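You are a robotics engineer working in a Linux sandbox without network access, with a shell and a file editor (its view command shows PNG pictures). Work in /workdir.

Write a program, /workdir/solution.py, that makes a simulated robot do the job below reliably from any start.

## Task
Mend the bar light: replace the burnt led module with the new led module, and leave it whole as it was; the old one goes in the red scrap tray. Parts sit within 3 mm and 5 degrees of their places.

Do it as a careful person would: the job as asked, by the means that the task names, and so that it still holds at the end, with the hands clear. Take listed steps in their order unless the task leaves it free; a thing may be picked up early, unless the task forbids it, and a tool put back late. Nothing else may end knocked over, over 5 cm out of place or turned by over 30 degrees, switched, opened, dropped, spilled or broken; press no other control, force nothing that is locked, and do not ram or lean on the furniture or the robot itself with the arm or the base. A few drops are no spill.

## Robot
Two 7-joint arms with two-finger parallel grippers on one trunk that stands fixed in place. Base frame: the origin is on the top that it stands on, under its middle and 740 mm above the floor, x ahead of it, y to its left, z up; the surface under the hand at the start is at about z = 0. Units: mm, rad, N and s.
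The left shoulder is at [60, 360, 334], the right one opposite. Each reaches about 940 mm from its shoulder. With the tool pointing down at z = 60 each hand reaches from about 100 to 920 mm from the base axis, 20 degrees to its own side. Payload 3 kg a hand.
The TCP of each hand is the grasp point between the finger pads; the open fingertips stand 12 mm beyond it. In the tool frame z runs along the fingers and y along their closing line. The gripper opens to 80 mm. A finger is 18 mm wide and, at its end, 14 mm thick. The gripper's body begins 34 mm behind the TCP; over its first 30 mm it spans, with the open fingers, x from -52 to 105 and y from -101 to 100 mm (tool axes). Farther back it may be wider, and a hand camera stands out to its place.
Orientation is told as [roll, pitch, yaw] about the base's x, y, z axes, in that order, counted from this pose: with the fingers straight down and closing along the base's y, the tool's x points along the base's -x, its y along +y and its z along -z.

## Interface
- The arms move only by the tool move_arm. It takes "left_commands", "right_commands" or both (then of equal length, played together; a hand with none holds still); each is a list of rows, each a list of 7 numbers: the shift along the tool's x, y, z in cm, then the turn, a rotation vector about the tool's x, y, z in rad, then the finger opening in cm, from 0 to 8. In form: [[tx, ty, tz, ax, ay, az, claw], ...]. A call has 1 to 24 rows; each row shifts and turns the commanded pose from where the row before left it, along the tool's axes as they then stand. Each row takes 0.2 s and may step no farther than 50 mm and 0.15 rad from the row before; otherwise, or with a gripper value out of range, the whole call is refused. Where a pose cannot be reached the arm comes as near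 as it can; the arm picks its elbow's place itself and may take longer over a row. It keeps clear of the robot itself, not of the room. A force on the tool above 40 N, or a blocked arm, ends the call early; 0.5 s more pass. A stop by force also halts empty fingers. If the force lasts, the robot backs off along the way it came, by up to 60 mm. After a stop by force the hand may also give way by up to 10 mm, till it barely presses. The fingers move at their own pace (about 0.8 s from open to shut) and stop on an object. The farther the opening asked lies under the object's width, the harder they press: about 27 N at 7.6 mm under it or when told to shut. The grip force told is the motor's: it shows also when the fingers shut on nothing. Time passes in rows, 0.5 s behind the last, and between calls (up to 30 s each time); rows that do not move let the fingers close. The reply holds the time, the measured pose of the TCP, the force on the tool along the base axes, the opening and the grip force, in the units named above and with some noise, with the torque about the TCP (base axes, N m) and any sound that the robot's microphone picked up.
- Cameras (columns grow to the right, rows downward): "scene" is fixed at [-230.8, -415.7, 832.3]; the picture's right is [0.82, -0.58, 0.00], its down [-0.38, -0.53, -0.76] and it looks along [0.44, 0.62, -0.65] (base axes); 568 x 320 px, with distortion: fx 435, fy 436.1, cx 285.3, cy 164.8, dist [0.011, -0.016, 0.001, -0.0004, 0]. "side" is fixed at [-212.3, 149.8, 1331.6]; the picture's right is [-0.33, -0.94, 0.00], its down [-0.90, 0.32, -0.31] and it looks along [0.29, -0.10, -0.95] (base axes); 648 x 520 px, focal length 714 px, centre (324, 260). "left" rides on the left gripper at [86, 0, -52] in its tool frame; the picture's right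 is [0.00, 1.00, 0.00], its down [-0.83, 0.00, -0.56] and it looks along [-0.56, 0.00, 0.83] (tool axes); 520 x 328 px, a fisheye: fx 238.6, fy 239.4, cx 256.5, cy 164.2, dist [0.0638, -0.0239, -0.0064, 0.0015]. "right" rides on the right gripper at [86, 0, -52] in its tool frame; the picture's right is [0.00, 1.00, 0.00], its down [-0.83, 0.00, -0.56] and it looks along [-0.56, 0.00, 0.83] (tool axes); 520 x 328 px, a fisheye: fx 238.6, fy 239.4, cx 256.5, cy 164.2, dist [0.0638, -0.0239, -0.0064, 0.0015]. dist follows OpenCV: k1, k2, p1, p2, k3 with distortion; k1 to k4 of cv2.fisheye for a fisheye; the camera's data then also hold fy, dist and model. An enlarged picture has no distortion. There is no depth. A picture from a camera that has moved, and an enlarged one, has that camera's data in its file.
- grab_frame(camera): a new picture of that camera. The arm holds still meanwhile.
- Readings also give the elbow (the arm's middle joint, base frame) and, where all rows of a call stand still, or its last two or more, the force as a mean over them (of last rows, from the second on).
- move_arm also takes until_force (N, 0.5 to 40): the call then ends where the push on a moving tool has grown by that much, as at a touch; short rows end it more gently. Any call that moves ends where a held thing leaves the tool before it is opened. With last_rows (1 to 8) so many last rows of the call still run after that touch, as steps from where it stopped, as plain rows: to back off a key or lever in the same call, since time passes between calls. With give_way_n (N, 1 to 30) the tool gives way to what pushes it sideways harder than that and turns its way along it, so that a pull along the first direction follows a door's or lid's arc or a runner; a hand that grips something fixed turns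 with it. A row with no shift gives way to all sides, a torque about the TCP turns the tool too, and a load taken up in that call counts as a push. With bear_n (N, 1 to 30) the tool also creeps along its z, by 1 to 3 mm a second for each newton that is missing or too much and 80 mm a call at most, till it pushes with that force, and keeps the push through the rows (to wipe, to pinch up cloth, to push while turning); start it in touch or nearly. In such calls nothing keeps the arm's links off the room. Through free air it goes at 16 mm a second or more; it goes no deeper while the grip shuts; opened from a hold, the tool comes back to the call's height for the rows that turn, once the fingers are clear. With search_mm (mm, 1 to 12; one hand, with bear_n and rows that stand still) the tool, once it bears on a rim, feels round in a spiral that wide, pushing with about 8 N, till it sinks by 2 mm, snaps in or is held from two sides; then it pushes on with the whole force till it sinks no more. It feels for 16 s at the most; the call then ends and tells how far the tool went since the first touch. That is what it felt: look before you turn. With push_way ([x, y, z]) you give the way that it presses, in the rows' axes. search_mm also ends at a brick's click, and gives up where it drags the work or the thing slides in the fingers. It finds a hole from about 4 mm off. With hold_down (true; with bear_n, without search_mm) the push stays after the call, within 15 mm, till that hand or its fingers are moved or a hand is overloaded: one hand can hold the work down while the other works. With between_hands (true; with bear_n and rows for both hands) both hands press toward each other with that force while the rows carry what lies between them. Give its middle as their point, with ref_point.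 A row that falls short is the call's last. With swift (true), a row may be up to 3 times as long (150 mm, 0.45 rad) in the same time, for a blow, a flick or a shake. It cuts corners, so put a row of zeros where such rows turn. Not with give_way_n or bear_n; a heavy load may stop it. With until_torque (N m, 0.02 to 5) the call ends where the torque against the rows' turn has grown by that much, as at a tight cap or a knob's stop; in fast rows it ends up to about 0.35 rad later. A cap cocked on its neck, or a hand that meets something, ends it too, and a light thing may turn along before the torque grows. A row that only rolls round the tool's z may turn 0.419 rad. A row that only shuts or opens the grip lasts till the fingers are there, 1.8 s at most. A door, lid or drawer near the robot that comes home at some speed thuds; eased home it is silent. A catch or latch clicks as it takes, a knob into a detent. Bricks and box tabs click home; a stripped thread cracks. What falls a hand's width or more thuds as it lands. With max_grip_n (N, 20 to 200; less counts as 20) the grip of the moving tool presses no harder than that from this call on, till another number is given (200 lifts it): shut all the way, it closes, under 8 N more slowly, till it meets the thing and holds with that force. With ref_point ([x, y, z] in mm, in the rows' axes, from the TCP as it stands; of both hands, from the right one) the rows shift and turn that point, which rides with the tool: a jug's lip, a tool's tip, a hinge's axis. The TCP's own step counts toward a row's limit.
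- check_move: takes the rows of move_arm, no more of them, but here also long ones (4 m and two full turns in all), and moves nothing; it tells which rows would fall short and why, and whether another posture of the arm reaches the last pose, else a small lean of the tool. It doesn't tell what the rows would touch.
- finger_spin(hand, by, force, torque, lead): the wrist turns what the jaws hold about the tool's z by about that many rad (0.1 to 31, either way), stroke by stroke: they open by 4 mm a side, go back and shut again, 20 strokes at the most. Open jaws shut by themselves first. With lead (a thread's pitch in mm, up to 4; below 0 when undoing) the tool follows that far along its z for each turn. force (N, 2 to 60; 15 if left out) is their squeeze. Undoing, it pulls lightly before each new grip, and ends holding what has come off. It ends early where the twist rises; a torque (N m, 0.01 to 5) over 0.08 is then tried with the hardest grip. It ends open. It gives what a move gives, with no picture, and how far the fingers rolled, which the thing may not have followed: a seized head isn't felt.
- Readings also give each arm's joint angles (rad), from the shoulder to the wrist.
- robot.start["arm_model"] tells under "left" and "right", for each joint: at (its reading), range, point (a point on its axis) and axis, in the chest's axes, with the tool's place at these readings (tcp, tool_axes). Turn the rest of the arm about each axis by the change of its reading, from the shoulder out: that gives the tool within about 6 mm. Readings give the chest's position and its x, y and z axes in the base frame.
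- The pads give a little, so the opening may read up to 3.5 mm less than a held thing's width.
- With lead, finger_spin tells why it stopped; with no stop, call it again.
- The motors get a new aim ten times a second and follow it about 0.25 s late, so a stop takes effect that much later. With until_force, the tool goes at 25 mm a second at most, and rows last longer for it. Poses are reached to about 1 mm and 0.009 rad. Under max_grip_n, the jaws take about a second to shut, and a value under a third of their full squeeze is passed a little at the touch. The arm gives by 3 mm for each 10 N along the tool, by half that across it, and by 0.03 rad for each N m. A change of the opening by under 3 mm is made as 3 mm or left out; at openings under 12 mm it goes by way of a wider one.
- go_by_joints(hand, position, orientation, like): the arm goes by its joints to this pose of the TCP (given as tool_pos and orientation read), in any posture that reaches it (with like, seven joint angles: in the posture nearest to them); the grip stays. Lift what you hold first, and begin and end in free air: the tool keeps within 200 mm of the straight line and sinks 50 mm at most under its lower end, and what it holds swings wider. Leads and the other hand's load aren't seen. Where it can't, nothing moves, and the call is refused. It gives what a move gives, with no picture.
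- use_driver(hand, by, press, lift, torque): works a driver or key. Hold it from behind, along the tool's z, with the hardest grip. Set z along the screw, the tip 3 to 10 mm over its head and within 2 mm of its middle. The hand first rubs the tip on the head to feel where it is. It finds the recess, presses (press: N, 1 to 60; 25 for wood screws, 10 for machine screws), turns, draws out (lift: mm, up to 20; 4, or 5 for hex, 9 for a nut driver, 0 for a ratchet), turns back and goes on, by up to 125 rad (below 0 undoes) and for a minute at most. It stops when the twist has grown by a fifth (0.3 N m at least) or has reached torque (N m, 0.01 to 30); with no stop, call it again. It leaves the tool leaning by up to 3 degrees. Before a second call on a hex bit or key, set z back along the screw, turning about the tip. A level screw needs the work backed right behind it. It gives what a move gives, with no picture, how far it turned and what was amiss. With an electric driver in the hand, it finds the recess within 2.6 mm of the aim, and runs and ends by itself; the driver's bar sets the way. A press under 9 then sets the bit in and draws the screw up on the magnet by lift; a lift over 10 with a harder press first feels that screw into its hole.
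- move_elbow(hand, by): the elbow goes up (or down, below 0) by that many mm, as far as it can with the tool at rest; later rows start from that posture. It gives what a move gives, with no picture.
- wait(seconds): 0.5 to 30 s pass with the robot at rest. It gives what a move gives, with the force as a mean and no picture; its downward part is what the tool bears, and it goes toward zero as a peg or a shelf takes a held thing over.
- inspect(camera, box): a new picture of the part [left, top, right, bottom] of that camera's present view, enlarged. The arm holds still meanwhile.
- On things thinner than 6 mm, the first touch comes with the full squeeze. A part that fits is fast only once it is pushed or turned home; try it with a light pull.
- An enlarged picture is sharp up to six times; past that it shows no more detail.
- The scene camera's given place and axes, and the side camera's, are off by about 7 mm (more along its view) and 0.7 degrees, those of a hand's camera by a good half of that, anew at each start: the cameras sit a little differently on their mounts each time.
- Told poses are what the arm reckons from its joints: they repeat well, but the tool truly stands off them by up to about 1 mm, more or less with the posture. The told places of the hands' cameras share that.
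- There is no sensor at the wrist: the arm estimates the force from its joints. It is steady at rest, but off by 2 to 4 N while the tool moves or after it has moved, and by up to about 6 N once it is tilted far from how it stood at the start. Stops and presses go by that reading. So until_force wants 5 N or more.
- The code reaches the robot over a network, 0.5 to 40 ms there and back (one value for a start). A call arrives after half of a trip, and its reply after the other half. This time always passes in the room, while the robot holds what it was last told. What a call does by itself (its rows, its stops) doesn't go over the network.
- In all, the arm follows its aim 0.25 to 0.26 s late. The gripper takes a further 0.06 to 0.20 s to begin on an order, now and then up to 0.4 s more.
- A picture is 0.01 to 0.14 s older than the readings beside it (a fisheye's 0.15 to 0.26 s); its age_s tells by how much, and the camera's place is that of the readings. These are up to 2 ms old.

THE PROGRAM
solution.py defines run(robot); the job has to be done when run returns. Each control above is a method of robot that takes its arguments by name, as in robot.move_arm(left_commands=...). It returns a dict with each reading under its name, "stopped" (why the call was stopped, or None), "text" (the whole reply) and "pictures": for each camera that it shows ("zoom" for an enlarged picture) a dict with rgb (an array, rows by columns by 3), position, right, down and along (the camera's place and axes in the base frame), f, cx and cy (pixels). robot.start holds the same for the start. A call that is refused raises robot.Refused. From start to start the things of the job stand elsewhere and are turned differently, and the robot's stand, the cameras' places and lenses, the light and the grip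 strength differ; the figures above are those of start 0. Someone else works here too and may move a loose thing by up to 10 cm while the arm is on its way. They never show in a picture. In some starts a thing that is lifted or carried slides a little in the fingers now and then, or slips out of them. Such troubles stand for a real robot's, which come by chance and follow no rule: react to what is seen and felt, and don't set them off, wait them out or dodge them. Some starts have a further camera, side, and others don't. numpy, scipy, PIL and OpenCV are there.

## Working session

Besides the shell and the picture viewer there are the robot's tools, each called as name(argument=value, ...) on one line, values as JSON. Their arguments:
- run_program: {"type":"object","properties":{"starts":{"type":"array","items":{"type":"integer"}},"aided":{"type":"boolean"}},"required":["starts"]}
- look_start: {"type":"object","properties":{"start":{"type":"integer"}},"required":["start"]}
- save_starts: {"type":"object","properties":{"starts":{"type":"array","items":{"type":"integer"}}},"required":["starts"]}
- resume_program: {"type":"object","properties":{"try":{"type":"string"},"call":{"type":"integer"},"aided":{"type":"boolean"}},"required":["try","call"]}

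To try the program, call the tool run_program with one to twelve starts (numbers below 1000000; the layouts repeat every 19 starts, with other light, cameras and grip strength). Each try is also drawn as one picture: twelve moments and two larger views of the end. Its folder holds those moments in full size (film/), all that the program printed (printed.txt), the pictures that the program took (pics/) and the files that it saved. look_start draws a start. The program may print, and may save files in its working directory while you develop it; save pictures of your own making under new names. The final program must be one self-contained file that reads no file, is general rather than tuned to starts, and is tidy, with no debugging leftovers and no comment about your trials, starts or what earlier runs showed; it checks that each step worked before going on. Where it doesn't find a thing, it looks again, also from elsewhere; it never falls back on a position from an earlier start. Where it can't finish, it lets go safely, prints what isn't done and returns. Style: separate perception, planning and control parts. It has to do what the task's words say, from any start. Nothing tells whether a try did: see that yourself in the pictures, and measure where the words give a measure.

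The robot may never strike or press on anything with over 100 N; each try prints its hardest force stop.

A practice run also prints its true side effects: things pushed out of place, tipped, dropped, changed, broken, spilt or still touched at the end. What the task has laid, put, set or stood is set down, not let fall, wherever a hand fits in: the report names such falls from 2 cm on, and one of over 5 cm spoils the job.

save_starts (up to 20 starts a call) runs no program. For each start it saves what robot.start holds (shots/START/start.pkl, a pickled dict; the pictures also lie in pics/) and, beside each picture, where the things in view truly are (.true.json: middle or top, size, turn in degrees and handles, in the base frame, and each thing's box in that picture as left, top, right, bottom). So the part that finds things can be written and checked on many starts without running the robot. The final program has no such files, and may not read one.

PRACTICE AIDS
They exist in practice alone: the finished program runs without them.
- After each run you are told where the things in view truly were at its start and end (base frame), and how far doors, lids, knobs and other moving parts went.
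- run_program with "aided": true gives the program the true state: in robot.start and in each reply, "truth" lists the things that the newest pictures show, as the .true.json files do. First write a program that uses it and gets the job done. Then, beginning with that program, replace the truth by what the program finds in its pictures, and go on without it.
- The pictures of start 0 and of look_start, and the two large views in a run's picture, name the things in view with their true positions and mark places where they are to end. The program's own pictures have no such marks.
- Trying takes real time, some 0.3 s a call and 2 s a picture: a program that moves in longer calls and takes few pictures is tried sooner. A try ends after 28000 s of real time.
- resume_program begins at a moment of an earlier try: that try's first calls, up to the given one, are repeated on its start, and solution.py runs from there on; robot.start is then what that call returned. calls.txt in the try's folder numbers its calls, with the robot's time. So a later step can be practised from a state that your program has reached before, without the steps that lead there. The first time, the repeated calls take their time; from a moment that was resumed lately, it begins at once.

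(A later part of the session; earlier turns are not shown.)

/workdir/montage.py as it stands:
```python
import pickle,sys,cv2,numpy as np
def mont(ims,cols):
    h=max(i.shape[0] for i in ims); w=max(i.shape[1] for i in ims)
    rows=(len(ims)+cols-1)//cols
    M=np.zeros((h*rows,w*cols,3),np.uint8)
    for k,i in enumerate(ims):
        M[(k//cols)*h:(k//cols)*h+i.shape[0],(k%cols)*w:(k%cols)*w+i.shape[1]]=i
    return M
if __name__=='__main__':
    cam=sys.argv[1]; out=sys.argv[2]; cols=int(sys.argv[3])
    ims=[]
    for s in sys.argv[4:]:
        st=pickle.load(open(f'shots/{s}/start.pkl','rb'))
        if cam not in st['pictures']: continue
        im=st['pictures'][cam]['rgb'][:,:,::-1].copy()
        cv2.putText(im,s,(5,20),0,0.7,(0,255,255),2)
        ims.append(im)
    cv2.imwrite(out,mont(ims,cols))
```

```bash
cd /workdir && cat src/d_control.py src/e_task.py
```

```text
# ======================================================================
# Control
# ======================================================================

MAX_ROWS = 24
FREE_STEP = 40.0        # mm a row with empty fingers
CARRY_STEP = 25.0
TURN_STEP = 0.14
GENTLE_GRIP = 20
FULL_GRIP = 200


class Arm:
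    """One arm: keeps track of the commanded pose and turns stances into rows."""

    def __init__(self, robot, name):
        self.robot, self.name = robot, name
        self.side = 1 if name == "left" else -1
        self.shoulder = np.array(robot.start["arm_model"][name]["point"][0][:2], float)
        self.sounds = ""
        self.held = None        # the Thing in the fingers
        self.in_hand = None     # its pose in the tool's frame
        self._read(robot.start)
        self.claw = min(80.0, self.opening)
        self.aim = self.tool.copy()
        self.stance = stance_of(self.tool)

    def _read(self, reply):
        roll, pitch, yaw = reply[self.name + "_orientation"]
        self.tool = frame_at(*reply[self.name + "_tool_pos"], yaw, pitch, roll) @ FINGERS_DOWN
        self.opening = reply[self.name + "_opening"]
        self.force = np.array(reply[self.name + "_ft_force"], float)
        self.sounds += " ".join(line for line in reply["text"].splitlines() if line.startswith("heard"))

    def _rows(self, stances):
        rows, last = [], self.aim
        for stance in stances:
            pose = tool_frame(stance)
            step = inverse(last) @ pose
            turn = Rotation.from_matrix(step[:3, :3]).as_rotvec()
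            rows.append([*(step[:3, 3] / 10).tolist(), *turn.tolist(), self.claw / 10])
            last = pose
        return rows

    def _pieces(self, path, step, turn_step):
        stances, last = [], self.stance
        for goal in path:
            change = goal - last
            count = max(1, math.ceil(np.linalg.norm(change[:3]) / step),
                        math.ceil(np.linalg.norm(change[3:]) / turn_step))
            stances += [last + change * (i + 1) / count for i in range(count)]
            last = goal
        return stances

    def _take_measured_pose(self):
        stance = stance_of(self.tool)
        stance[3] = self.stance[3] + wrap(stance[3] - self.stance[3])
        self.aim, self.stance = self.tool.copy(), stance

    def _send(self, stances, **options):
        """Plays the stances; tells whether the arm got through them."""
        reply = self.robot.move_arm(**{self.name + "_commands": self._rows(stances)}, **options)
        self._read(reply)
        first, last = self.stance, stances[-1]
        if reply["stopped"] is None and "out of reach" not in reply["text"]:
            self.aim, self.stance = tool_frame(last), last
            return True
        if np.allclose(first[[0, 1, 3, 4]], last[[0, 1, 3, 4]]) and "out of reach" not in reply["text"]:
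            self.stance = raised(last, self.tool[2, 3] - last[2])
            self.aim = tool_frame(self.stance)
        else:
            turned = np.array([first[3]] + [s[3] for s in stances])
            nearest = np.argmin(abs(wrap(turned - stance_of(self.tool)[3])))
            self.stance = np.array([*first[:3], turned[nearest], 0.0])
            self._take_measured_pose()
        return False

    def _check_hold(self):
        if self.held is not None and self.opening < min(self.held.shape.width, self.held.shape.length) - 8:
            raise Slipped(f"the {self.held.label} slipped out of the fingers")

    def _trim_aim(self):
        """In free air the measured pose slowly corrects what is believed to be commanded."""
        error = inverse(self.aim) @ self.tool
        trim = np.eye(4)
        trim[:3, :3] = Rotation.from_rotvec(0.2 * Rotation.from_matrix(error[:3, :3]).as_rotvec()).as_matrix()
        trim[:3, 3] = 0.2 * error[:3, 3]
        self.aim = self.aim @ trim

    def can_follow(self, path):
        stances = self._pieces(path, 1000.0, 2.5)
        try:
            reply = self.robot.check_move(**{self.name + "_commands": self._rows(stances)})
        except self.robot.Refused:
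            return False
        return "would fall short" not in reply["text"]

    def follow(self, path, step=None, settle=0, free=True):
        """Goes along the stances of a path."""
        step = step or (CARRY_STEP if self.held else FREE_STEP)
        stances = self._pieces(path, step, TURN_STEP)
        stances += [stances[-1]] * settle
        for start in range(0, len(stances), MAX_ROWS):
            arrived = self._send(stances[start:start + MAX_ROWS])
            self._check_hold()
            if not arrived:
                raise Trouble(f"the {self.name} arm was stopped on its way")
        if free:
            self._trim_aim()

    def lower(self, height, force, step=2.0):
        """Sinks to that height or until it bears on something; tells whether it touched."""
        stances = self._pieces([raised(self.stance, height - self.stance[2])], step, TURN_STEP)
        for start in range(0, len(stances), MAX_ROWS):
            arrived = self._send(stances[start:start + MAX_ROWS], until_force=force)
            self._check_hold()
            if not arrived:
                return True
        return False

    def set_claw(self, opening, **options):
        self.claw = opening
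        self._send([self.stance] * 2, **options)

    def close(self):
        """Meets the part gently, then holds it with the full grip."""
        self.set_claw(0.0, max_grip_n=GENTLE_GRIP)
        self.set_claw(0.0, max_grip_n=FULL_GRIP)

    def release(self, opening):
        self.held = self.in_hand = None
        self.set_claw(opening)

    def heard(self):
        sounds, self.sounds = self.sounds, ""
        return sounds


# ======================================================================
# The job
# ======================================================================

SAFE_HEIGHT = 400.0
GUARD_FORCE = 10.0
SNAP_FORCE = 30.0
SEAT_TOLERANCE = 3.0    # a part that misses its pins or peg stays 6 mm high or more
MAX_SETBACKS = 6


def drift(pose, other):
    """How far two poses are apart, counting a turn as the way of a point 60 mm out."""
    return np.hypot(*(pose[:2, 3] - other[:2, 3])) + 60 * abs(wrap(yaw_of(pose) - yaw_of(other)))


class Job:

    def __init__(self, robot):
        self.arms = [Arm(robot, "right"), Arm(robot, "left")]
        self.bench = Bench()
        self.mat = Mat()
        self.eyes = Eyes(robot, self.bench, self.mat)
        self.planner = Planner(self.bench, self.mat, self.arms)
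        self.working = None
        self.home = None
        self.moves = 0
        self.comfort = 4.0

    # ---- getting about

    def park(self, arm):
        self.go(arm, np.array([300, arm.side * 760, SAFE_HEIGHT, arm.side * 0.8, 0]))

    def engage(self, arm):
        """Only one arm is over the mat at a time."""
        if self.working not in (None, arm):
            self.park(self.working)
        self.working = arm

    def go(self, arm, goal, then=(), settle=0):
        path = self.planner.route(arm, goal, then)
        if path is None:
            raise Unreachable(f"the {arm.name} arm finds no way to {np.round(goal[:3])}")
        arm.follow(path, settle=settle)

    def look_from(self, arm, stance):
        self.go(arm, stance, settle=2)
        return self.eyes.look(arm)

    def views_from(self, arm, stances):
        """Pictures from those of the stances that the arm gets to."""
        for stance in stances:
            try:
                yield self.look_from(arm, stance)
            except Unreachable:
                continue

    # ---- finding things

    def survey(self):
        bench = self.bench
        for arm in self.arms:
            arm.follow([raised(arm.stance, SAFE_HEIGHT - arm.stance[2])])
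        self.park(self.arms[1])
        for arm in self.arms:
            self.engage(arm)
            views = list(self.views_from(arm, self.planner.survey_stances(arm)[:2]))
            for thing in (bench.leaflet, bench.housing, bench.tray, bench.spare):
                self.eyes.locate(thing, views)
            for thing in (bench.leaflet, bench.housing):
                if thing.pose is None:
                    self.hunt(thing)
            self.calibrate(arm)
        for thing in (bench.tray, bench.spare):
            if thing.pose is None:
                self.hunt(thing)

    def calibrate(self, arm):
        housing = self.bench.housing
        for _ in range(4):
            self.engage(arm)
            views = list(self.views_from(arm, self.planner.calibration_stances(arm)))
            if self.eyes.calibrate(arm, views):
                return
            self.hunt(housing)
        raise Trouble(f"the {arm.name} camera could not be calibrated")

    def hunt(self, thing):
        """Looks for a thing: first round its last place, then over the whole mat, with either arm."""
        first = self.working
        arms = [first] if first.held else sorted(self.arms, key=lambda arm: arm is not first)
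        for arm in arms:
            self.engage(arm)
            stances = self.planner.survey_stances(arm)
            if thing.pose is not None:
                stances = self.planner.lookouts(arm, thing.pose[:3, 3], 170, 2) + stances
            for view in self.views_from(arm, stances):
                if self.eyes.locate(thing, [view]):
                    return
        raise Trouble(f"the {thing.label} was not found")

    def sight(self, arm, thing):
        """Brings a thing's pose up to date; tells whether it was where it was believed to be."""
        believed = thing.pose
        if not self.eyes.locate(thing, [self.eyes.look(arm)]):
            self.hunt(thing)
            return False
        return drift(believed, thing.pose) < 8

    # ---- taking a part

    def grip(self, arm, part, grasp):
        """Closes the fingers on the part, by a last look from just above it."""
        anchor = self.bench.housing if part.seated else part
        target = self.planner.stance_for(arm, part.pose, grasp.in_hand)
        self.engage(arm)
        if abs(arm.claw - grasp.opening) > 1:
            arm.follow([raised(arm.stance, max(0.0, EMPTY_TRAVEL - 20 - arm.stance[2]))])
            arm.set_claw(grasp.opening)
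        self.go(arm, raised(target, grasp.hover), then=[target], settle=2)
        if not self.sight(arm, anchor):
            raise Trouble(f"the {anchor.label} lies elsewhere")
        target = self.planner.stance_for(arm, part.pose, grasp.in_hand)
        arm.follow([raised(target, grasp.hover - 4)], settle=1)
        if arm.lower(target[2], GUARD_FORCE) and arm.stance[2] > target[2] + 1.5:
            raise Trouble(f"the fingers met something above the {part.label}")
        arm.close()
        if abs(arm.opening - grasp.span + 1) > 3:
            arm.set_claw(grasp.opening)
            raise Trouble(f"the fingers did not close on the {part.label}")
        return target

    def pick(self, arm, part, grasp):
        target = self.grip(arm, part, grasp)
        arm.held, arm.in_hand = part, grasp.in_hand
        if part.seated and part.shape is CLIP:
            self.unsnap(arm, grasp)
        part.seated = False
        arm.follow([raised(target, 14)], step=3.5, free=False)
        arm.follow([raised(target, self.planner.hover_for(arm, target))], step=10, settle=2)
        self.check_hold(arm, self.eyes.look(arm))

    def make_room(self):
        """Slides the light a little if it stands too near the robot for the hands to get at all of it."""
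        housing = self.bench.housing
        shift = self.planner.better_shift(self.comfort, self.home)
        if shift is None:
            return
        print("shift", shift[:2])
        for arm, handle, grasp in self.planner.drags(shift):
            try:
                target = self.grip(arm, handle, grasp)
            except Unreachable:
                continue
            try:
                arm.follow([target + shift], step=3.0, free=False)
            finally:
                arm.set_claw(grasp.opening)
                self.bench.move_housing(frame_at(*(arm.stance - target)[:2]) @ housing.pose)
            arm.follow([raised(arm.stance, grasp.hover + 5)], step=8, settle=2)
            self.sight(arm, housing)
            return

    def unsnap(self, arm, grasp):
        """A straight pull would lift the whole light; a slight twist frees the clip."""
        start = arm.stance
        arm.heard()
        for twist in (0.02, 0.035, 0.05):
            arm.follow([start + [0, 0, 0.5, twist, 0], start + [0, 0, 1.0, -twist, 0], raised(start, 1.5)],
                       settle=1, free=False)
            if "pop" in arm.heard():
                return
        print("no pop")

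    def check_hold(self, arm, view):
        if not self.eyes.measure_hold(arm, view):
            raise Trouble(f"the {arm.held.label} is not seen in the fingers")

    # ---- setting a part down

    def approach(self, arm, pose_of, anchor):
        """Brings the held part over its goal, by a last look at both; gives the stance that sets it down."""
        planner = self.planner
        for _ in range(4):
            target = planner.stance_for(arm, pose_of(), arm.in_hand)
            believed = None if anchor is None else anchor.pose
            view = next(self.views_from(arm, planner.peeks(arm, target)), None)
            if view is None:
                raise Unreachable(f"the {arm.name} arm does not reach the place of the {arm.held.label}")
            self.check_hold(arm, view)
            if anchor is not None and not self.eyes.locate(anchor, [view]):
                self.hunt(anchor)
            elif anchor is None or drift(believed, anchor.pose) < 8:
                target = planner.stance_for(arm, pose_of(), arm.in_hand)
                self.go(arm, raised(target, planner.hover_for(arm, target)), then=[target], settle=1)
                return target
        raise Trouble(f"the place of the {arm.held.label} keeps changing")

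    def set_down(self, arm, target, tolerance):
        arm.lower(target[2] - 0.5, GUARD_FORCE)
        if arm.stance[2] > target[2] + tolerance:
            arm.follow([raised(arm.stance, 20)], step=5)
            raise Trouble(f"the {arm.held.label} came to rest too high")

    def let_go(self, arm, pose, grasp):
        part = arm.held
        arm.release(grasp.opening)
        part.pose = pose
        arm.follow([raised(arm.stance, grasp.hover)], step=7, settle=2)

    def snap(self, arm, target):
        arm.heard()
        for depth in (5.0, 7.0, 9.0, 11.0):
            stopped = arm.lower(target[2] - depth, SNAP_FORCE, step=1.0)
            if "snap" in arm.heard():
                break
            if stopped:
                print("no snap")
                break
        arm.follow([raised(target, -1.0)], step=2, free=False)

    def place(self, arm, goal, grasp):
        bench, part = self.bench, arm.held
        anchor = {SEAT: bench.housing, SCRAP: bench.tray}.get(goal.kind)
        places = self.planner.places(arm, part, goal, grasp, arm.in_hand, arm.stance)
        for _, pose in places:
            offset = pose if anchor is None else inverse(anchor.pose) @ pose
            def pose_of():
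                return offset if anchor is None else anchor.pose @ offset
            try:
                target = self.approach(arm, pose_of, anchor)
                break
            except Unreachable:
                continue
        else:
            raise Unreachable(f"the {arm.name} arm has nowhere to put the {part.label}")
        self.set_down(arm, target, SEAT_TOLERANCE if goal.kind == SEAT else 6.0)
        if goal.kind == SEAT and part.shape is CLIP:
            self.snap(arm, target)
        self.let_go(arm, pose_of(), grasp)
        self.confirm(arm, part, goal)

    def confirm(self, arm, part, goal):
        bench = self.bench
        view = self.eyes.look(arm)
        if goal.kind == SEAT:
            part.seated = True
            if self.eyes.locate(bench.housing, [view]) and self.eyes.in_seat(part, [view]):
                return
            raise Trouble(f"the {part.label} is not seen in its seat")
        if not self.eyes.locate(part, [view]):
            self.hunt(part)

    # ---- the order of the work

    def in_tray(self, part):
        x, y, _ = apply(inverse(self.bench.tray.pose), part.pose[:3, 3])
        return not part.seated and abs(x) < TRAY.length / 2 - 10 and abs(y) < TRAY.width / 2 - 10

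    def next_move(self):
        """The part to be moved next and its goal, or None when all is done."""
        bench = self.bench
        if not bench.spare.seated:
            for part in (*bench.clips, bench.cover):
                if part.seated:
                    return part, Goal(ASIDE)
            if bench.burnt.seat is None:
                self.find_burnt()
        if not self.in_tray(bench.burnt):
            return bench.burnt, Goal(SCRAP)
        for part in (bench.spare, bench.cover, *bench.clips):
            if not part.seated:
                return part, Goal(SEAT)
        return None

    def find_burnt(self):
        bench, arm = self.bench, self.working
        for view in self.views_from(arm, self.planner.lookouts(arm, bench.housing.pose[:3, 3], 130, 3)):
            if self.eyes.locate(bench.housing, [view]):
                slot = self.eyes.burnt_slot(view)
                if slot is not None:
                    bench.burnt.seat = bench.spare.seat = module_seat(slot)
                    bench.move_housing(bench.housing.pose)
                    return
        self.hunt(bench.housing)
        raise Trouble("the burnt module was not made out")

    def transfer(self, part, goal):
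        for arm, grasp, stage in self.planner.transfers(part, goal, self.working):
            try:
                self.pick(arm, part, grasp)
            except Unreachable:
                continue
            self.deliver(arm, stage, grasp)
            return
        raise Unreachable(f"neither arm can move the {part.label}")

    def deliver(self, arm, goal, grasp):
        for attempt in range(4):
            try:
                return self.place(arm, goal, grasp)
            except Trouble as trouble:
                if arm.held is None or isinstance(trouble, Slipped):
                    raise
                print("again:", trouble)
                if isinstance(trouble, Unreachable):
                    break
        self.place(arm, Goal(ASIDE), grasp)

    def recover(self, trouble):
        arm = self.working
        if isinstance(trouble, Slipped):
            part = arm.held
            part.pose = arm.tool @ arm.in_hand
            arm.release(60.0)
            self.hunt(part)
        elif arm.stance[2] < 90:
            arm.follow([raised(arm.stance, HOVER)], step=10)

    def mend(self):
        self.survey()
        self.home = self.bench.housing.pose
        for _ in range(MAX_SETBACKS):
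            try:
                while (move := self.next_move()) is not None:
                    self.moves += 1
                    if self.moves > 16: raise SystemError("too many moves")
                    self.make_room()
                    self.transfer(*move)
                self.park(self.working)
                return
            except Trouble as trouble:
                print("setback:", trouble)
                self.recover(trouble)
        raise Trouble("too many setbacks")


def run(robot):
    job = Job(robot)
    try:
        job.mend()
    except Trouble as trouble:
        print("Not finished:", trouble)
```

```bash
cd /workdir && cat fake.py fk.sh; cat /tmp/dbg.py; ls runs; cat tools_list.py; python3 tools_list.py | head -60
```

```text
"""Offline kinematic stand-in for the robot: checks planner logic on saved or random layouts."""
import sys, json, glob, pickle, math, time, numpy as np
from scipy.spatial.transform import Rotation as Rot
src=''.join(open(f'/workdir/src/{f}.py').read() for f in ('a_model','stub_vision','c_plan','d_control','e_task','dev'))
G={}; exec(compile(src,'solution.py','exec'),G); globals().update({k:G[k] for k in ('frame_at','FINGERS_DOWN','inverse','apply','yaw_of')})
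def layout(s):
    th={}
    for f in glob.glob(f'shots/{s}/pics/*.true.json'):
        for t in json.load(open(f))['things']: th[t['name']]=t
    H=th['bar light housing']; sc=th['scrap']; m=th['led module']; L=th['leaflet']
    return dict(H=(*H['centre'][:2],H['yaw']),T=(*sc.get('top',sc.get('centre'))[:2],sc['yaw']),M=(*m['centre'][:2],m['yaw']),L=(*L['centre'][:2],L['yaw']))
def random_layout(seed):
    rng=np.random.default_rng(seed); U=rng.uniform; sg=G['side_gaps']; pg=G['point_gaps']
    while True:
        lay=dict(H=(U(115,295),U(-110,255),-90+rng.normal()*28),M=(U(95,285),U(100,375),U(-122,-50)),L=(U(378,488),U(-100,155),U(-104,-76)))
        lay['T']=(230,rng.choice([-190,-240,-290,-290,-340,-390]),-90) if U()<.6 else (U(120,230),U(-200,-40),U(-180,180))
        B={k:np.array([lay[k][0],lay[k][1],math.radians(lay[k][2]),*h]) for k,h in dict(H=(119,22),M=(28,13),T=(70,50),L=(210,96.5)).items()}
        ks=list(B)
        if min(sg(B[a],B[b]) for i,a in enumerate(ks) for b in ks[i+1:])<25: continue
        if min(pg(B[k],p)-r for k in 'HMT' for p,r in (((0,0),85),((60,360),112),((60,-360),112)))<0: continue
        return {k:tuple(round(float(x)) for x in v) for k,v in lay.items()}
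class Fake:
    class Refused(Exception): pass
    def __init__(s,seed,lay,slot):
        s.start=pickle.load(open(f'shots/{seed}/start.pkl','rb')); s.start.pop('pictures')
        P=lambda k,z=0: frame_at(lay[k][0],lay[k][1],z,math.radians(lay[k][2]))
        H=P('H')
        s.th=[['bar light housing',H,(238,44,52)],['glare frame',H@frame_at(z=16),(186,44,18)],['end clip',H@frame_at(103,0,44),(32,44,15)],['end clip',H@frame_at(-103,0,44),(32,44,15)],
              ['burnt led module',H@frame_at(60*slot,0,16),(56,26,10)],['led module',P('M',12),(56,26,10)],['red scrap tray',P('T'),(140,100,30)],['leaflet',P('L'),(420,193,265)]]
        s.tool={h:frame_at(*s.start[h+'_tool_pos'])@FINGERS_DOWN for h in('left','right')}; s.open={'left':80,'right':80}; s.held={'left':[],'right':[]}; s.t=0
    def reply(s,text=''):
        r=dict(t=round(s.t,1),stopped=None,text=text)
        for h,T in s.tool.items():
            r[h+'_tool_pos']=np.round(T[:3,3],1).tolist(); r[h+'_orientation']=np.round(Rot.from_matrix((T@FINGERS_DOWN)[:3,:3]).as_euler('xyz'),4).tolist(); r[h+'_opening']=s.open[h]; r[h+'_ft_force']=[0,0,0]
        return r
    def check_move(s,**k): return dict(text='ok')
    def move_arm(s,left_commands=None,right_commands=None,**k):
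        h='left' if left_commands else 'right'
        for r in left_commands or right_commands:
            assert np.linalg.norm(r[:3])<=5 and np.linalg.norm(r[3:6])<=0.15, r
            D=np.eye(4); D[:3,3]=np.array(r[:3])*10; D[:3,:3]=Rot.from_rotvec(r[3:6]).as_matrix(); s.tool[h]=s.tool[h]@D; s.t+=.2
            if r[6]==0 and not s.held[h]:
                T=s.tool[h]; H=s.th[0]
                c=[t for t in s.th[1:6] if (abs(apply(inverse(t[1]),T[:3,3])-[0,0,15])<[t[2][0]/2,3,4]).all()]
                if c and c[0] is s.th[1] and s.th[2][1][2,3]>40: c=[]
                c=c[:1] if c else [H]+[t for t in s.th[1:6] if abs(apply(inverse(H[1]),t[1][:3,3])[1])<3 and t[1][2,3]>14]
                s.held[h]=[(t,inverse(T)@t[1]) for t in c]; t=c[0]; s.open[h]=t[2][1] if abs(t[1][:3,1]@T[:3,1])>.7 else t[2][0]
            elif r[6]>0:
                for t,_ in s.held[h]: t[1][2,3]=min((0,4,16,44),key=lambda z:abs(z-t[1][2,3]))
                s.held[h]=[]; s.open[h]=r[6]*10
            for t,ih in s.held[h]: t[1]=s.tool[h]@ih
        return s.reply('heard: pop snap')
    def grab_frame(s,camera):
        return dict(stopped=None,text='',pictures={},truth=[dict(name=n,centre=np.round(apply(P,[0,0,z[2]/2]),2).tolist(),size=z,yaw=math.degrees(yaw_of(P)),tilt=0) for n,P,z in s.th])
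if __name__=='__main__':
    import os
    for a in sys.argv[1:]:
        seed,slot=map(int,(a+':0').split(':')[:2]); lay=layout(seed) if seed<19 else random_layout(seed); slot=slot if seed<19 else seed%3-1; f=Fake(seed%19,lay,slot); print('=====',a,lay)
        os.chdir('/tmp'); G['run'](f); os.chdir('/workdir')
#!/bin/bash
python3 fake.py "$@" 2>&1 | sed -E 's/#[0-9]+ pick //; s/ module//; s/end //; s/\/0\.0;/;/; s/ \{.*//; s/ checks.*real/ real/; s/left/L/; s/right/R/' | tr '\n' '|' | sed 's/=====/\n=/g'; echo
import sys; sys.path.insert(0,'/workdir'); import os; os.chdir('/workdir')
from fake import *
import fake
G=fake.G; globals().update(G)
def until(seed,slot,stop):
    f=Fake(seed,layout(seed),slot); job=Job(f); job.survey(); job.home=job.bench.housing.pose
    while True:
        m=job.next_move()
        if stop(job,m): return job,m
        job.make_room(); job.transfer(*m)
np.set_printoptions(precision=2,suppress=True,linewidth=200)


for seed in (109,111,112,118,121,123):
    l=random_layout(seed); d=np.array([60,360])-l['M'][:2]; print(seed,l,round(np.hypot(*d)),round(math.degrees(math.atan2(d[1],d[0]))-l['M'][2]-180))
for seed in (10,18):
  job,m=until(seed,0,lambda j,m:m[0] is j.bench.spare); P=job.planner; part=m[0]
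  arm,g,st=next(P.transfers(*m,job.working)); job.pick(arm,m[0],g)
  nodes,n=P.roadmap(arm,arm.stance,arm.stance); load=part_slab(MODULE,arm.in_hand)
  for q in nodes[[0,*range(2,15)]]: print(q,P.reach_margin(arm,q),P.hand_room(hand_slabs(26),q),P.load_room(load,q))
002_start2
003_start0
004_start0
005_start0
006_start5
007_start7
008_start5
009_start5
010_start7
011_start0
012_start0
013_start0
013_start5
014_start0
015_start0
import json,pickle,glob,sys
import numpy as np
for s in sorted(map(int,[p.split('/')[1] for p in glob.glob('shots/*')])):
    st=pickle.load(open(f'shots/{s}/start.pkl','rb'))
    th={}
    for f in glob.glob(f'shots/{s}/pics/*.true.json'):
        for t in json.load(open(f))['things']:
            th[(t['name'],tuple(t.get('centre',t.get('top'))))]=t
    print('==',s,list(st['pictures']),'L',st['left_tool_pos'],st['left_orientation'],'R',st['right_tool_pos'],st['right_orientation'],'chest',st['chest position'], st['pictures']['scene']['position'], st['pictures']['scene']['rgb'].shape, st['pictures']['left']['rgb'].shape)
    for k in sorted(th):
        t=th[k]
        print('   ',t['name'],k[1],t['size'],t['yaw'],t.get('tilt'))
== 0 ['scene', 'right', 'left', 'side'] L [460.8, 338.8, 294.1] [0.0, 0.0, 0.002] R [396.4, -108.5, 249.9] [0.0, 0.0, 0.0] chest [-0.2, -0.0, 333.9] [-230.8 -415.7  832.3] (320, 568, 3) (328, 520, 3)
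    bar light housing (241.0, 62.0, 26.0) [238.0, 44.0, 52.0] -73.0 0
    black antistatic tote (500.0, 440.0, 28.0) [200.0, 140.0, 55.0] -91.0 0
    end clip (211.0, 160.0, 52.0) [32.0, 44.0, 15.0] -73.0 0
    end clip (272.0, -37.0, 52.0) [32.0, 44.0, 15.0] -73.0 0
    glare frame (241.0, 62.0, 25.0) [186.0, 44.0, 18.0] -73.0 0
    leaflet (447.0, 95.0, 133.0) [420.0, 193.0, 265.0] -93.0 0
    led module (218.0, 242.0, 17.0) [56.0, 26.0, 10.0] -71.0 0
    module rest (218.0, 242.0, 6.0) [20.0, 52.0, 12.0] 19.0 0
    opal diffuser (241.0, 62.0, 36.0) [186.0, 38.0, 16.0] -73.0 0
    price list book (500.0, -410.0, 8.0) [210.0, 148.0, 16.0] -94.0 0
    red scrap tray (230.0, -290.0, 15.0) [140.0, 100.0, 30.0] -90.0 0
    scrap (230.0, -290.0, 4.0) [134.0, 94.0] -90.0 None
== 1 ['scene', 'right', 'left', 'side'] L [594.9, -7.8, 281.6] [0.0, 0.0, 0.002] R [354.8, -541.6, 287.9] [0.0, 0.0, 0.002] chest [-0.0, 0.2, 334.1] [ 300.7 -970.1  656.5] (320, 568, 3) (328, 520, 3)
    bar light housing (159.0, -108.0, 26.0) [238.0, 44.0, 52.0] -45.0 0
    black antistatic tote (500.0, 340.0, 28.0) [200.0, 140.0, 55.0] -91.0 0
    cream tape roll (300.0, -800.0, 24.0) [108.0, 108.0, 48.0] -90.0 0
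    end clip (85.0, -36.0, 52.0) [32.0, 44.0, 15.0] -45.0 0
    end clip (232.0, -181.0, 52.0) [32.0, 44.0, 15.0] -45.0 0
    glare frame (159.0, -108.0, 25.0) [186.0, 44.0, 18.0] -45.0 0
    leaflet (447.0, -38.0, 133.0) [420.0, 193.0, 265.0] -103.0 0
    led module (143.0, 205.0, 17.0) [56.0, 26.0, 10.0] -75.0 0
    opal diffuser (159.0, -108.0, 36.0) [186.0, 38.0, 16.0] -45.0 0
    price list book (500.0, -510.0, 8.0) [210.0, 148.0, 16.0] -94.0 0
    red scrap tray (230.0, -390.0, 15.0) [140.0, 100.0, 30.0] -90.0 0
    scrap (230.0, -390.0, 4.0) [134.0, 94.0] -90.0 None
== 2 ['scene', 'right', 'left', 'side'] L [486.3, 333.7, 295.1] [0.0, 0.0, 0.0] R [553.4, -87.1, 340.3] [0.0, 0.0, 0.0] chest [0.0, 0.2, 333.8] [-100.9  -10.   880.4] (320, 568, 3) (328, 520, 3)
    bar light housing (125.0, 30.0, 26.0) [238.0, 44.0, 52.0] -82.0 0
    black antistatic tote (500.0, 390.0, 28.0) [200.0, 140.0, 55.0] -91.0 0
    end clip (110.0, 132.0, 52.0) [32.0, 44.0, 15.0] -82.0 0
    end clip (140.0, -72.0, 52.0) [32.0, 44.0, 15.0] -82.0 0
    glare frame (125.0, 30.0, 25.0) [186.0, 44.0, 18.0] -82.0 0
    leaflet (470.0, -99.0, 133.0) [420.0, 193.0, 265.0] -92.0 0
    led module (242.0, 227.0, 17.0) [56.0, 26.0, 10.0] -105.0 0
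    module rest (242.0, 227.0, 6.0) [20.0, 52.0, 12.0] -15.0 0
    opal diffuser (125.0, 30.0, 36.0) [186.0, 38.0, 16.0] -82.0 0
    scrap (148.0, -196.0, 4.0) [134.0, 94.0] -177.0 None
== 3 ['scene', 'right', 'left', 'side'] L [553.1, 86.7, 324.3] [0.0, -0.002, 0.0] R [424.1, -365.5, 348.3] [0.0, -0.002, 0.0] chest [0.0, -0.1, 334.2] [334.  661.8 694.4] (320, 568, 3) (328, 520, 3)
    bar light housing (118.0, -89.0, 26.0) [238.0, 44.0, 52.0] -95.0 0
    end clip (110.0, -192.0, 52.0) [32.0, 44.0, 15.0] -95.0 0
    end clip (127.0, 13.0, 52.0) [32.0, 44.0, 15.0] -95.0 0
    glare frame (118.0, -89.0, 25.0) [186.0, 44.0, 18.0] -95.0 0
    leaflet (472.0, -46.0, 133.0) [420.0, 193.0, 265.0] -80.0 0
    led module (243.0, 271.0, 17.0) [56.0, 26.0, 10.0] -64.0 0
    opal diffuser (118.0, -89.0, 36.0) [186.0, 38.0, 16.0] -95.0 0
    price list book (500.0, -410.0, 8.0) [210.0, 148.0, 16.0] -94.0 0
    red scrap tray (230.0, -290.0, 15.0) [140.0, 100.0, 30.0] -90.0 0
    scrap (230.0, -290.0, 4.0) [134.0, 94.0] -90.0 None
== 4 ['scene', 'right', 'left', 'side'] L [482.0, 468.1, 285.7] [0.0, 0.0, 0.0] R [484.7, -20.8, 293.0] [0.0, 0.0, 0.0] chest [-0.1, -0.0, 333.7] [-255.9 -430.4  781.8] (320, 568, 3) (328, 520, 3)
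    bar light housing (190.0, 89.0, 26.0) [238.0, 44.0, 52.0] -123.0 0
    black antistatic tote (500.0, 440.0, 28.0) [200.0, 140.0, 55.0] -91.0 0
    end clip (135.0, 2.0, 52.0) [32.0, 44.0, 15.0] -123.0 0
    end clip (246.0, 176.0, 52.0) [32.0, 44.0, 15.0] -123.0 0
    glare frame (190.0, 89.0, 25.0) [186.0, 44.0, 18.0] -123.0 0
    leaflet (446.0, 107.0, 133.0) [420.0, 193.0, 265.0] -95.0 0
    led module (262.0, 250.0, 17.0) [56.0, 26.0, 10.0] -97.0 0
    module rest (262.0, 250.0, 6.0) [20.0, 52.0, 12.0] -7.0 0
    opal diffuser (190.0, 89.0, 36.0) [186.0, 38.0, 16.0] -123.0 0
    price list book (500.0, 810.0, 8.0) [210.0, 148.0, 16.0] -96.0 0
    scrap (125.0, -173.0, 4.0) [134.0, 94.0] -158.0 NoneTraceback (most recent call last):
  File "/workdir/tools_list.py", line 9, in <module>
    print('==',s,list(st['pictures']),'L',st['left_tool_pos'],st['left_orientation'],'R',st['right_tool_pos'],st['right_orientation'],'chest',st['chest position'], st['pictures']['scene']['position'], st['pictures']['scene']['rgb'].shape, st['pictures']['left']['rgb'].shape)
    ~~~~~^^^^^^^^^^^^^^^^^^^^^^^^^^^^^^^^^^^^^^^^^^^^^^^^^^^^^^^^^^^^^^^^^^^^^^^^^^^^^^^^^^^^^^^^^^^^^^^^^^^^^^^^^^^^^^^^^^^^^^^^^^^^^^^^^^^^^^^^^^^^^^^^^^^^^^^^^^^^^^^^^^^^^^^^^^^^^^^^^^^^^^^^^^^^^^^^^^^^^^^^^^^^^^^^^^^^^^^^^^^^^^^^^^^^^^^^^^^^^^^^^^^^^^^^^^^^^^^^^^^^^^^^^^
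BrokenPipeError: [Errno 32] Broken pipe
```

```bash
cd /workdir && ls runs/013_start0 runs/013_start5 runs/014_start0 runs/015_start0; cat mm.py; python3 - <<'E'
import pickle,cv2,numpy as np,os
S=pickle.load(open('runs/013_start0/shots.pkl','rb'))
os.makedirs('v/s0',exist_ok=True)
for i,s in enumerate(S):
    im=cv2.imdecode(s['pic']['png'],1)
    cv2.imwrite(f'v/s0/{i:02d}.png',im[:,:,::-1])
    print(i,s['n'],s['cam'],s['stack'][-40:],s['state']['held'],s['reply'][s['cam']+'_tool_pos'],s['reply'][s['cam']+'_orientation'])
print({k:v for k,v in S[0]['pic'].items() if k!='png'})
E
```

```text
runs/013_start0:
calls.txt
film
film.png
log.txt
pics
printed.txt
shots.pkl
solution.py

runs/013_start5:
calls.txt
film
film.png
log.txt
pics
printed.txt
shots.pkl
solution.py

runs/014_start0:
calls.txt
film
film.png
log.txt
map.json
pics
printed.txt
shots.pkl
solution.py

runs/015_start0:
calls.txt
film
film.png
log.txt
pics
printed.txt
shots.pkl
solution.py
import sys,cv2
from montage import mont
out=sys.argv[1]; cols=int(sys.argv[2]); sc=float(sys.argv[3])
ims=[]
for f in sys.argv[4:]:
    im=cv2.imread(f)
    if sc!=1: im=cv2.resize(im,None,fx=sc,fy=sc,interpolation=cv2.INTER_CUBIC if sc>1 else cv2.INTER_AREA)
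    cv2.putText(im,f.split('/')[-1][:-4],(3,14),0,0.45,(0,255,255),1)
    ims.append(im)
cv2.imwrite(out,mont(ims,cols))
0 7 right survey/look None [329.8, -330.0, 300.7] [0.002, 0.005, 2.102]
1 10 right survey/look None [229.7, -60.1, 300.6] [0.0, -0.003, 1.604]
2 13 right survey/calibrate/look None [241.0, -21.0, 230.9] [0.0, -0.002, 1.574]
3 16 right survey/calibrate/look None [225.3, 45.7, 130.6] [-0.002, 0.0, 0.785]
4 19 right survey/calibrate/look None [252.6, 42.2, 130.4] [-0.002, 0.0, 2.094]
5 22 right survey/calibrate/look None [263.1, 67.6, 129.9] [0.003, -0.002, -2.883]
6 30 left survey/look None [330.0, 330.3, 298.9] [-0.002, -0.002, -2.098]
7 33 left survey/look None [229.6, 59.8, 299.2] [0.0, 0.002, -1.604]
8 36 left survey/calibrate/look None [240.3, 145.2, 229.7] [-0.003, -0.002, -1.571]
9 39 left survey/calibrate/look None [264.3, 62.3, 130.4] [-0.003, 0.0, -3.14]
10 42 left survey/calibrate/look None [247.5, 84.2, 129.8] [0.0, 0.0, -1.834]
11 45 left survey/calibrate/look None [220.8, 73.5, 129.9] [-0.003, 0.0, -0.525]
12 49 left pick/sight/look None [271.2, -36.5, 87.6] [0.003, 0.003, -1.272]
13 57 left pick/look clip0 [271.4, -36.4, 98.6] [-0.002, -0.002, -1.278]
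14 60 left place/approach/look clip0 [161.5, -132.0, 44.1] [0.004, -0.005, -1.571]
15 67 left place/confirm/look None [162.3, -131.6, 54.2] [-0.005, 0.0, -1.571]
16 77 right pick/sight/look None [210.5, 160.0, 88.8] [-0.002, -0.002, 1.867]
17 85 right pick/look clip1 [211.2, 160.7, 98.4] [-0.002, -0.002, 1.869]
18 88 right place/approach/look clip1 [65.4, 143.8, 45.0] [0.002, 0.0, 2.358]
19 95 right place/confirm/look None [66.2, 143.8, 54.2] [0.0, 0.0, 2.358]
20 99 right pick/sight/look None [238.0, 71.8, 61.5] [0.0, -0.002, 1.865]
21 106 right pick/look cover [237.9, 70.4, 71.7] [-0.002, -0.002, 1.866]
22 109 right place/approach/look cover [200.1, 47.6, 45.6] [0.006, -0.002, 1.839]
23 116 right place/confirm/look None [147.1, 33.7, 55.4] [0.0, 0.003, 1.833]
24 119 right next_move/find_burnt/look None [241.5, 38.1, 130.3] [0.002, -0.005, 1.572]
25 129 left pick/sight/look None [241.2, 60.3, 60.0] [-0.003, 0.003, -1.274]
26 136 left pick/look burnt [240.9, 60.6, 70.2] [0.002, -0.004, -1.274]
27 139 left place/approach/look burnt [228.5, -289.9, 48.8] [0.0, 0.002, -3.136]
28 146 left place/confirm/look None [229.6, -289.8, 57.4] [0.001, 0.002, 3.138]
29 156 right pick/sight/look None [219.0, 241.5, 55.9] [0.0, 0.0, 1.903]
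30 163 right pick/look spare [218.7, 241.8, 66.5] [0.0, 0.0, 1.903]
31 166 right place/approach/look spare [241.2, 60.7, 60.5] [-0.002, 0.001, 1.869]
32 173 right place/confirm/look None [240.9, 60.6, 69.6] [-0.002, 0.001, 1.867]
33 177 right pick/sight/look None [147.5, 34.0, 45.8] [0.0, 0.003, 1.831]
34 184 right pick/look cover [147.1, 33.6, 55.5] [0.0, 0.004, 1.831]
35 187 right place/approach/look cover [185.7, 54.4, 81.8] [0.002, 0.002, 1.862]
36 195 right place/confirm/look None [237.8, 70.4, 71.2] [-0.002, -0.002, 1.864]
37 205 left pick/sight/look None [162.3, -133.1, 45.4] [-0.002, -0.002, -1.569]
38 212 left pick/look clip0 [162.3, -132.7, 54.8] [-0.002, -0.002, -1.569]
39 215 left place/approach/look clip0 [271.5, -38.4, 90.5] [0.002, -0.002, -1.276]
40 225 left place/confirm/look None [271.5, -37.3, 98.4] [0.0, -0.002, -1.276]
41 235 right pick/sight/look None [64.2, 143.1, 44.6] [0.004, -0.004, 2.36]
42 242 right pick/look clip1 [64.7, 142.4, 54.9] [-0.004, 0.003, 2.36]
43 245 right place/approach/look clip1 [209.7, 159.8, 88.2] [-0.007, 0.0, 1.866]
44 255 right place/confirm/look None [210.1, 159.7, 97.7] [0.002, -0.002, 1.869]
{'position': array([ 373.5, -403.2,  354.9]), 'right': array([-0.8633, -0.5047,  0.0015]), 'down': array([-0.4181,  0.7167,  0.5581]), 'along': array([-0.2827,  0.4813, -0.8298]), 'f': 238.6, 'cx': 256.5, 'cy': 164.2, 'fy': 239.4, 'dist': array([ 0.0638, -0.0239, -0.0064,  0.0015]), 'model': 'fisheye', 'age_s': 0.2}
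```

View /workdir/start0/pics/000_side.png

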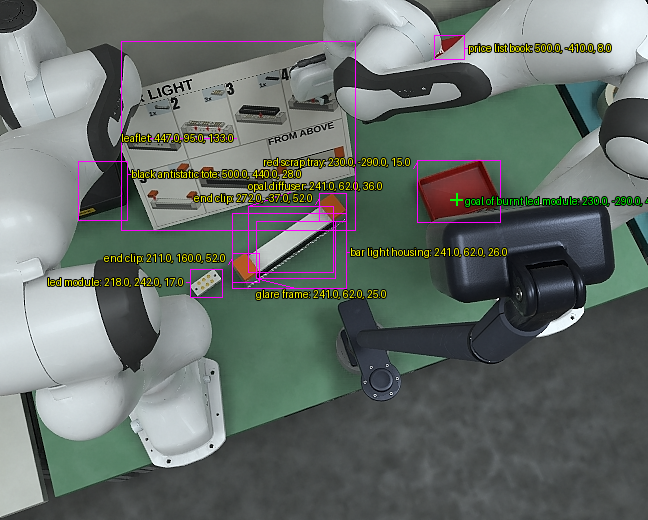

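```bash
cd /workdir && python3 mm.py v/m1.png 3 1 v/s0/{00,01,02,03,04,05,06,07,08,12,13,14}.png && python3 mm.py v/m2.png 3 1 v/s0/{15,16,20,21,22,23,24,25,26,27,28,29}.png && python3 mm.py v/m3.png 3 1 v/s0/{30,31,32,33,34,35,36,37,38,39,40,43}.png
```

```text
(no output)
```

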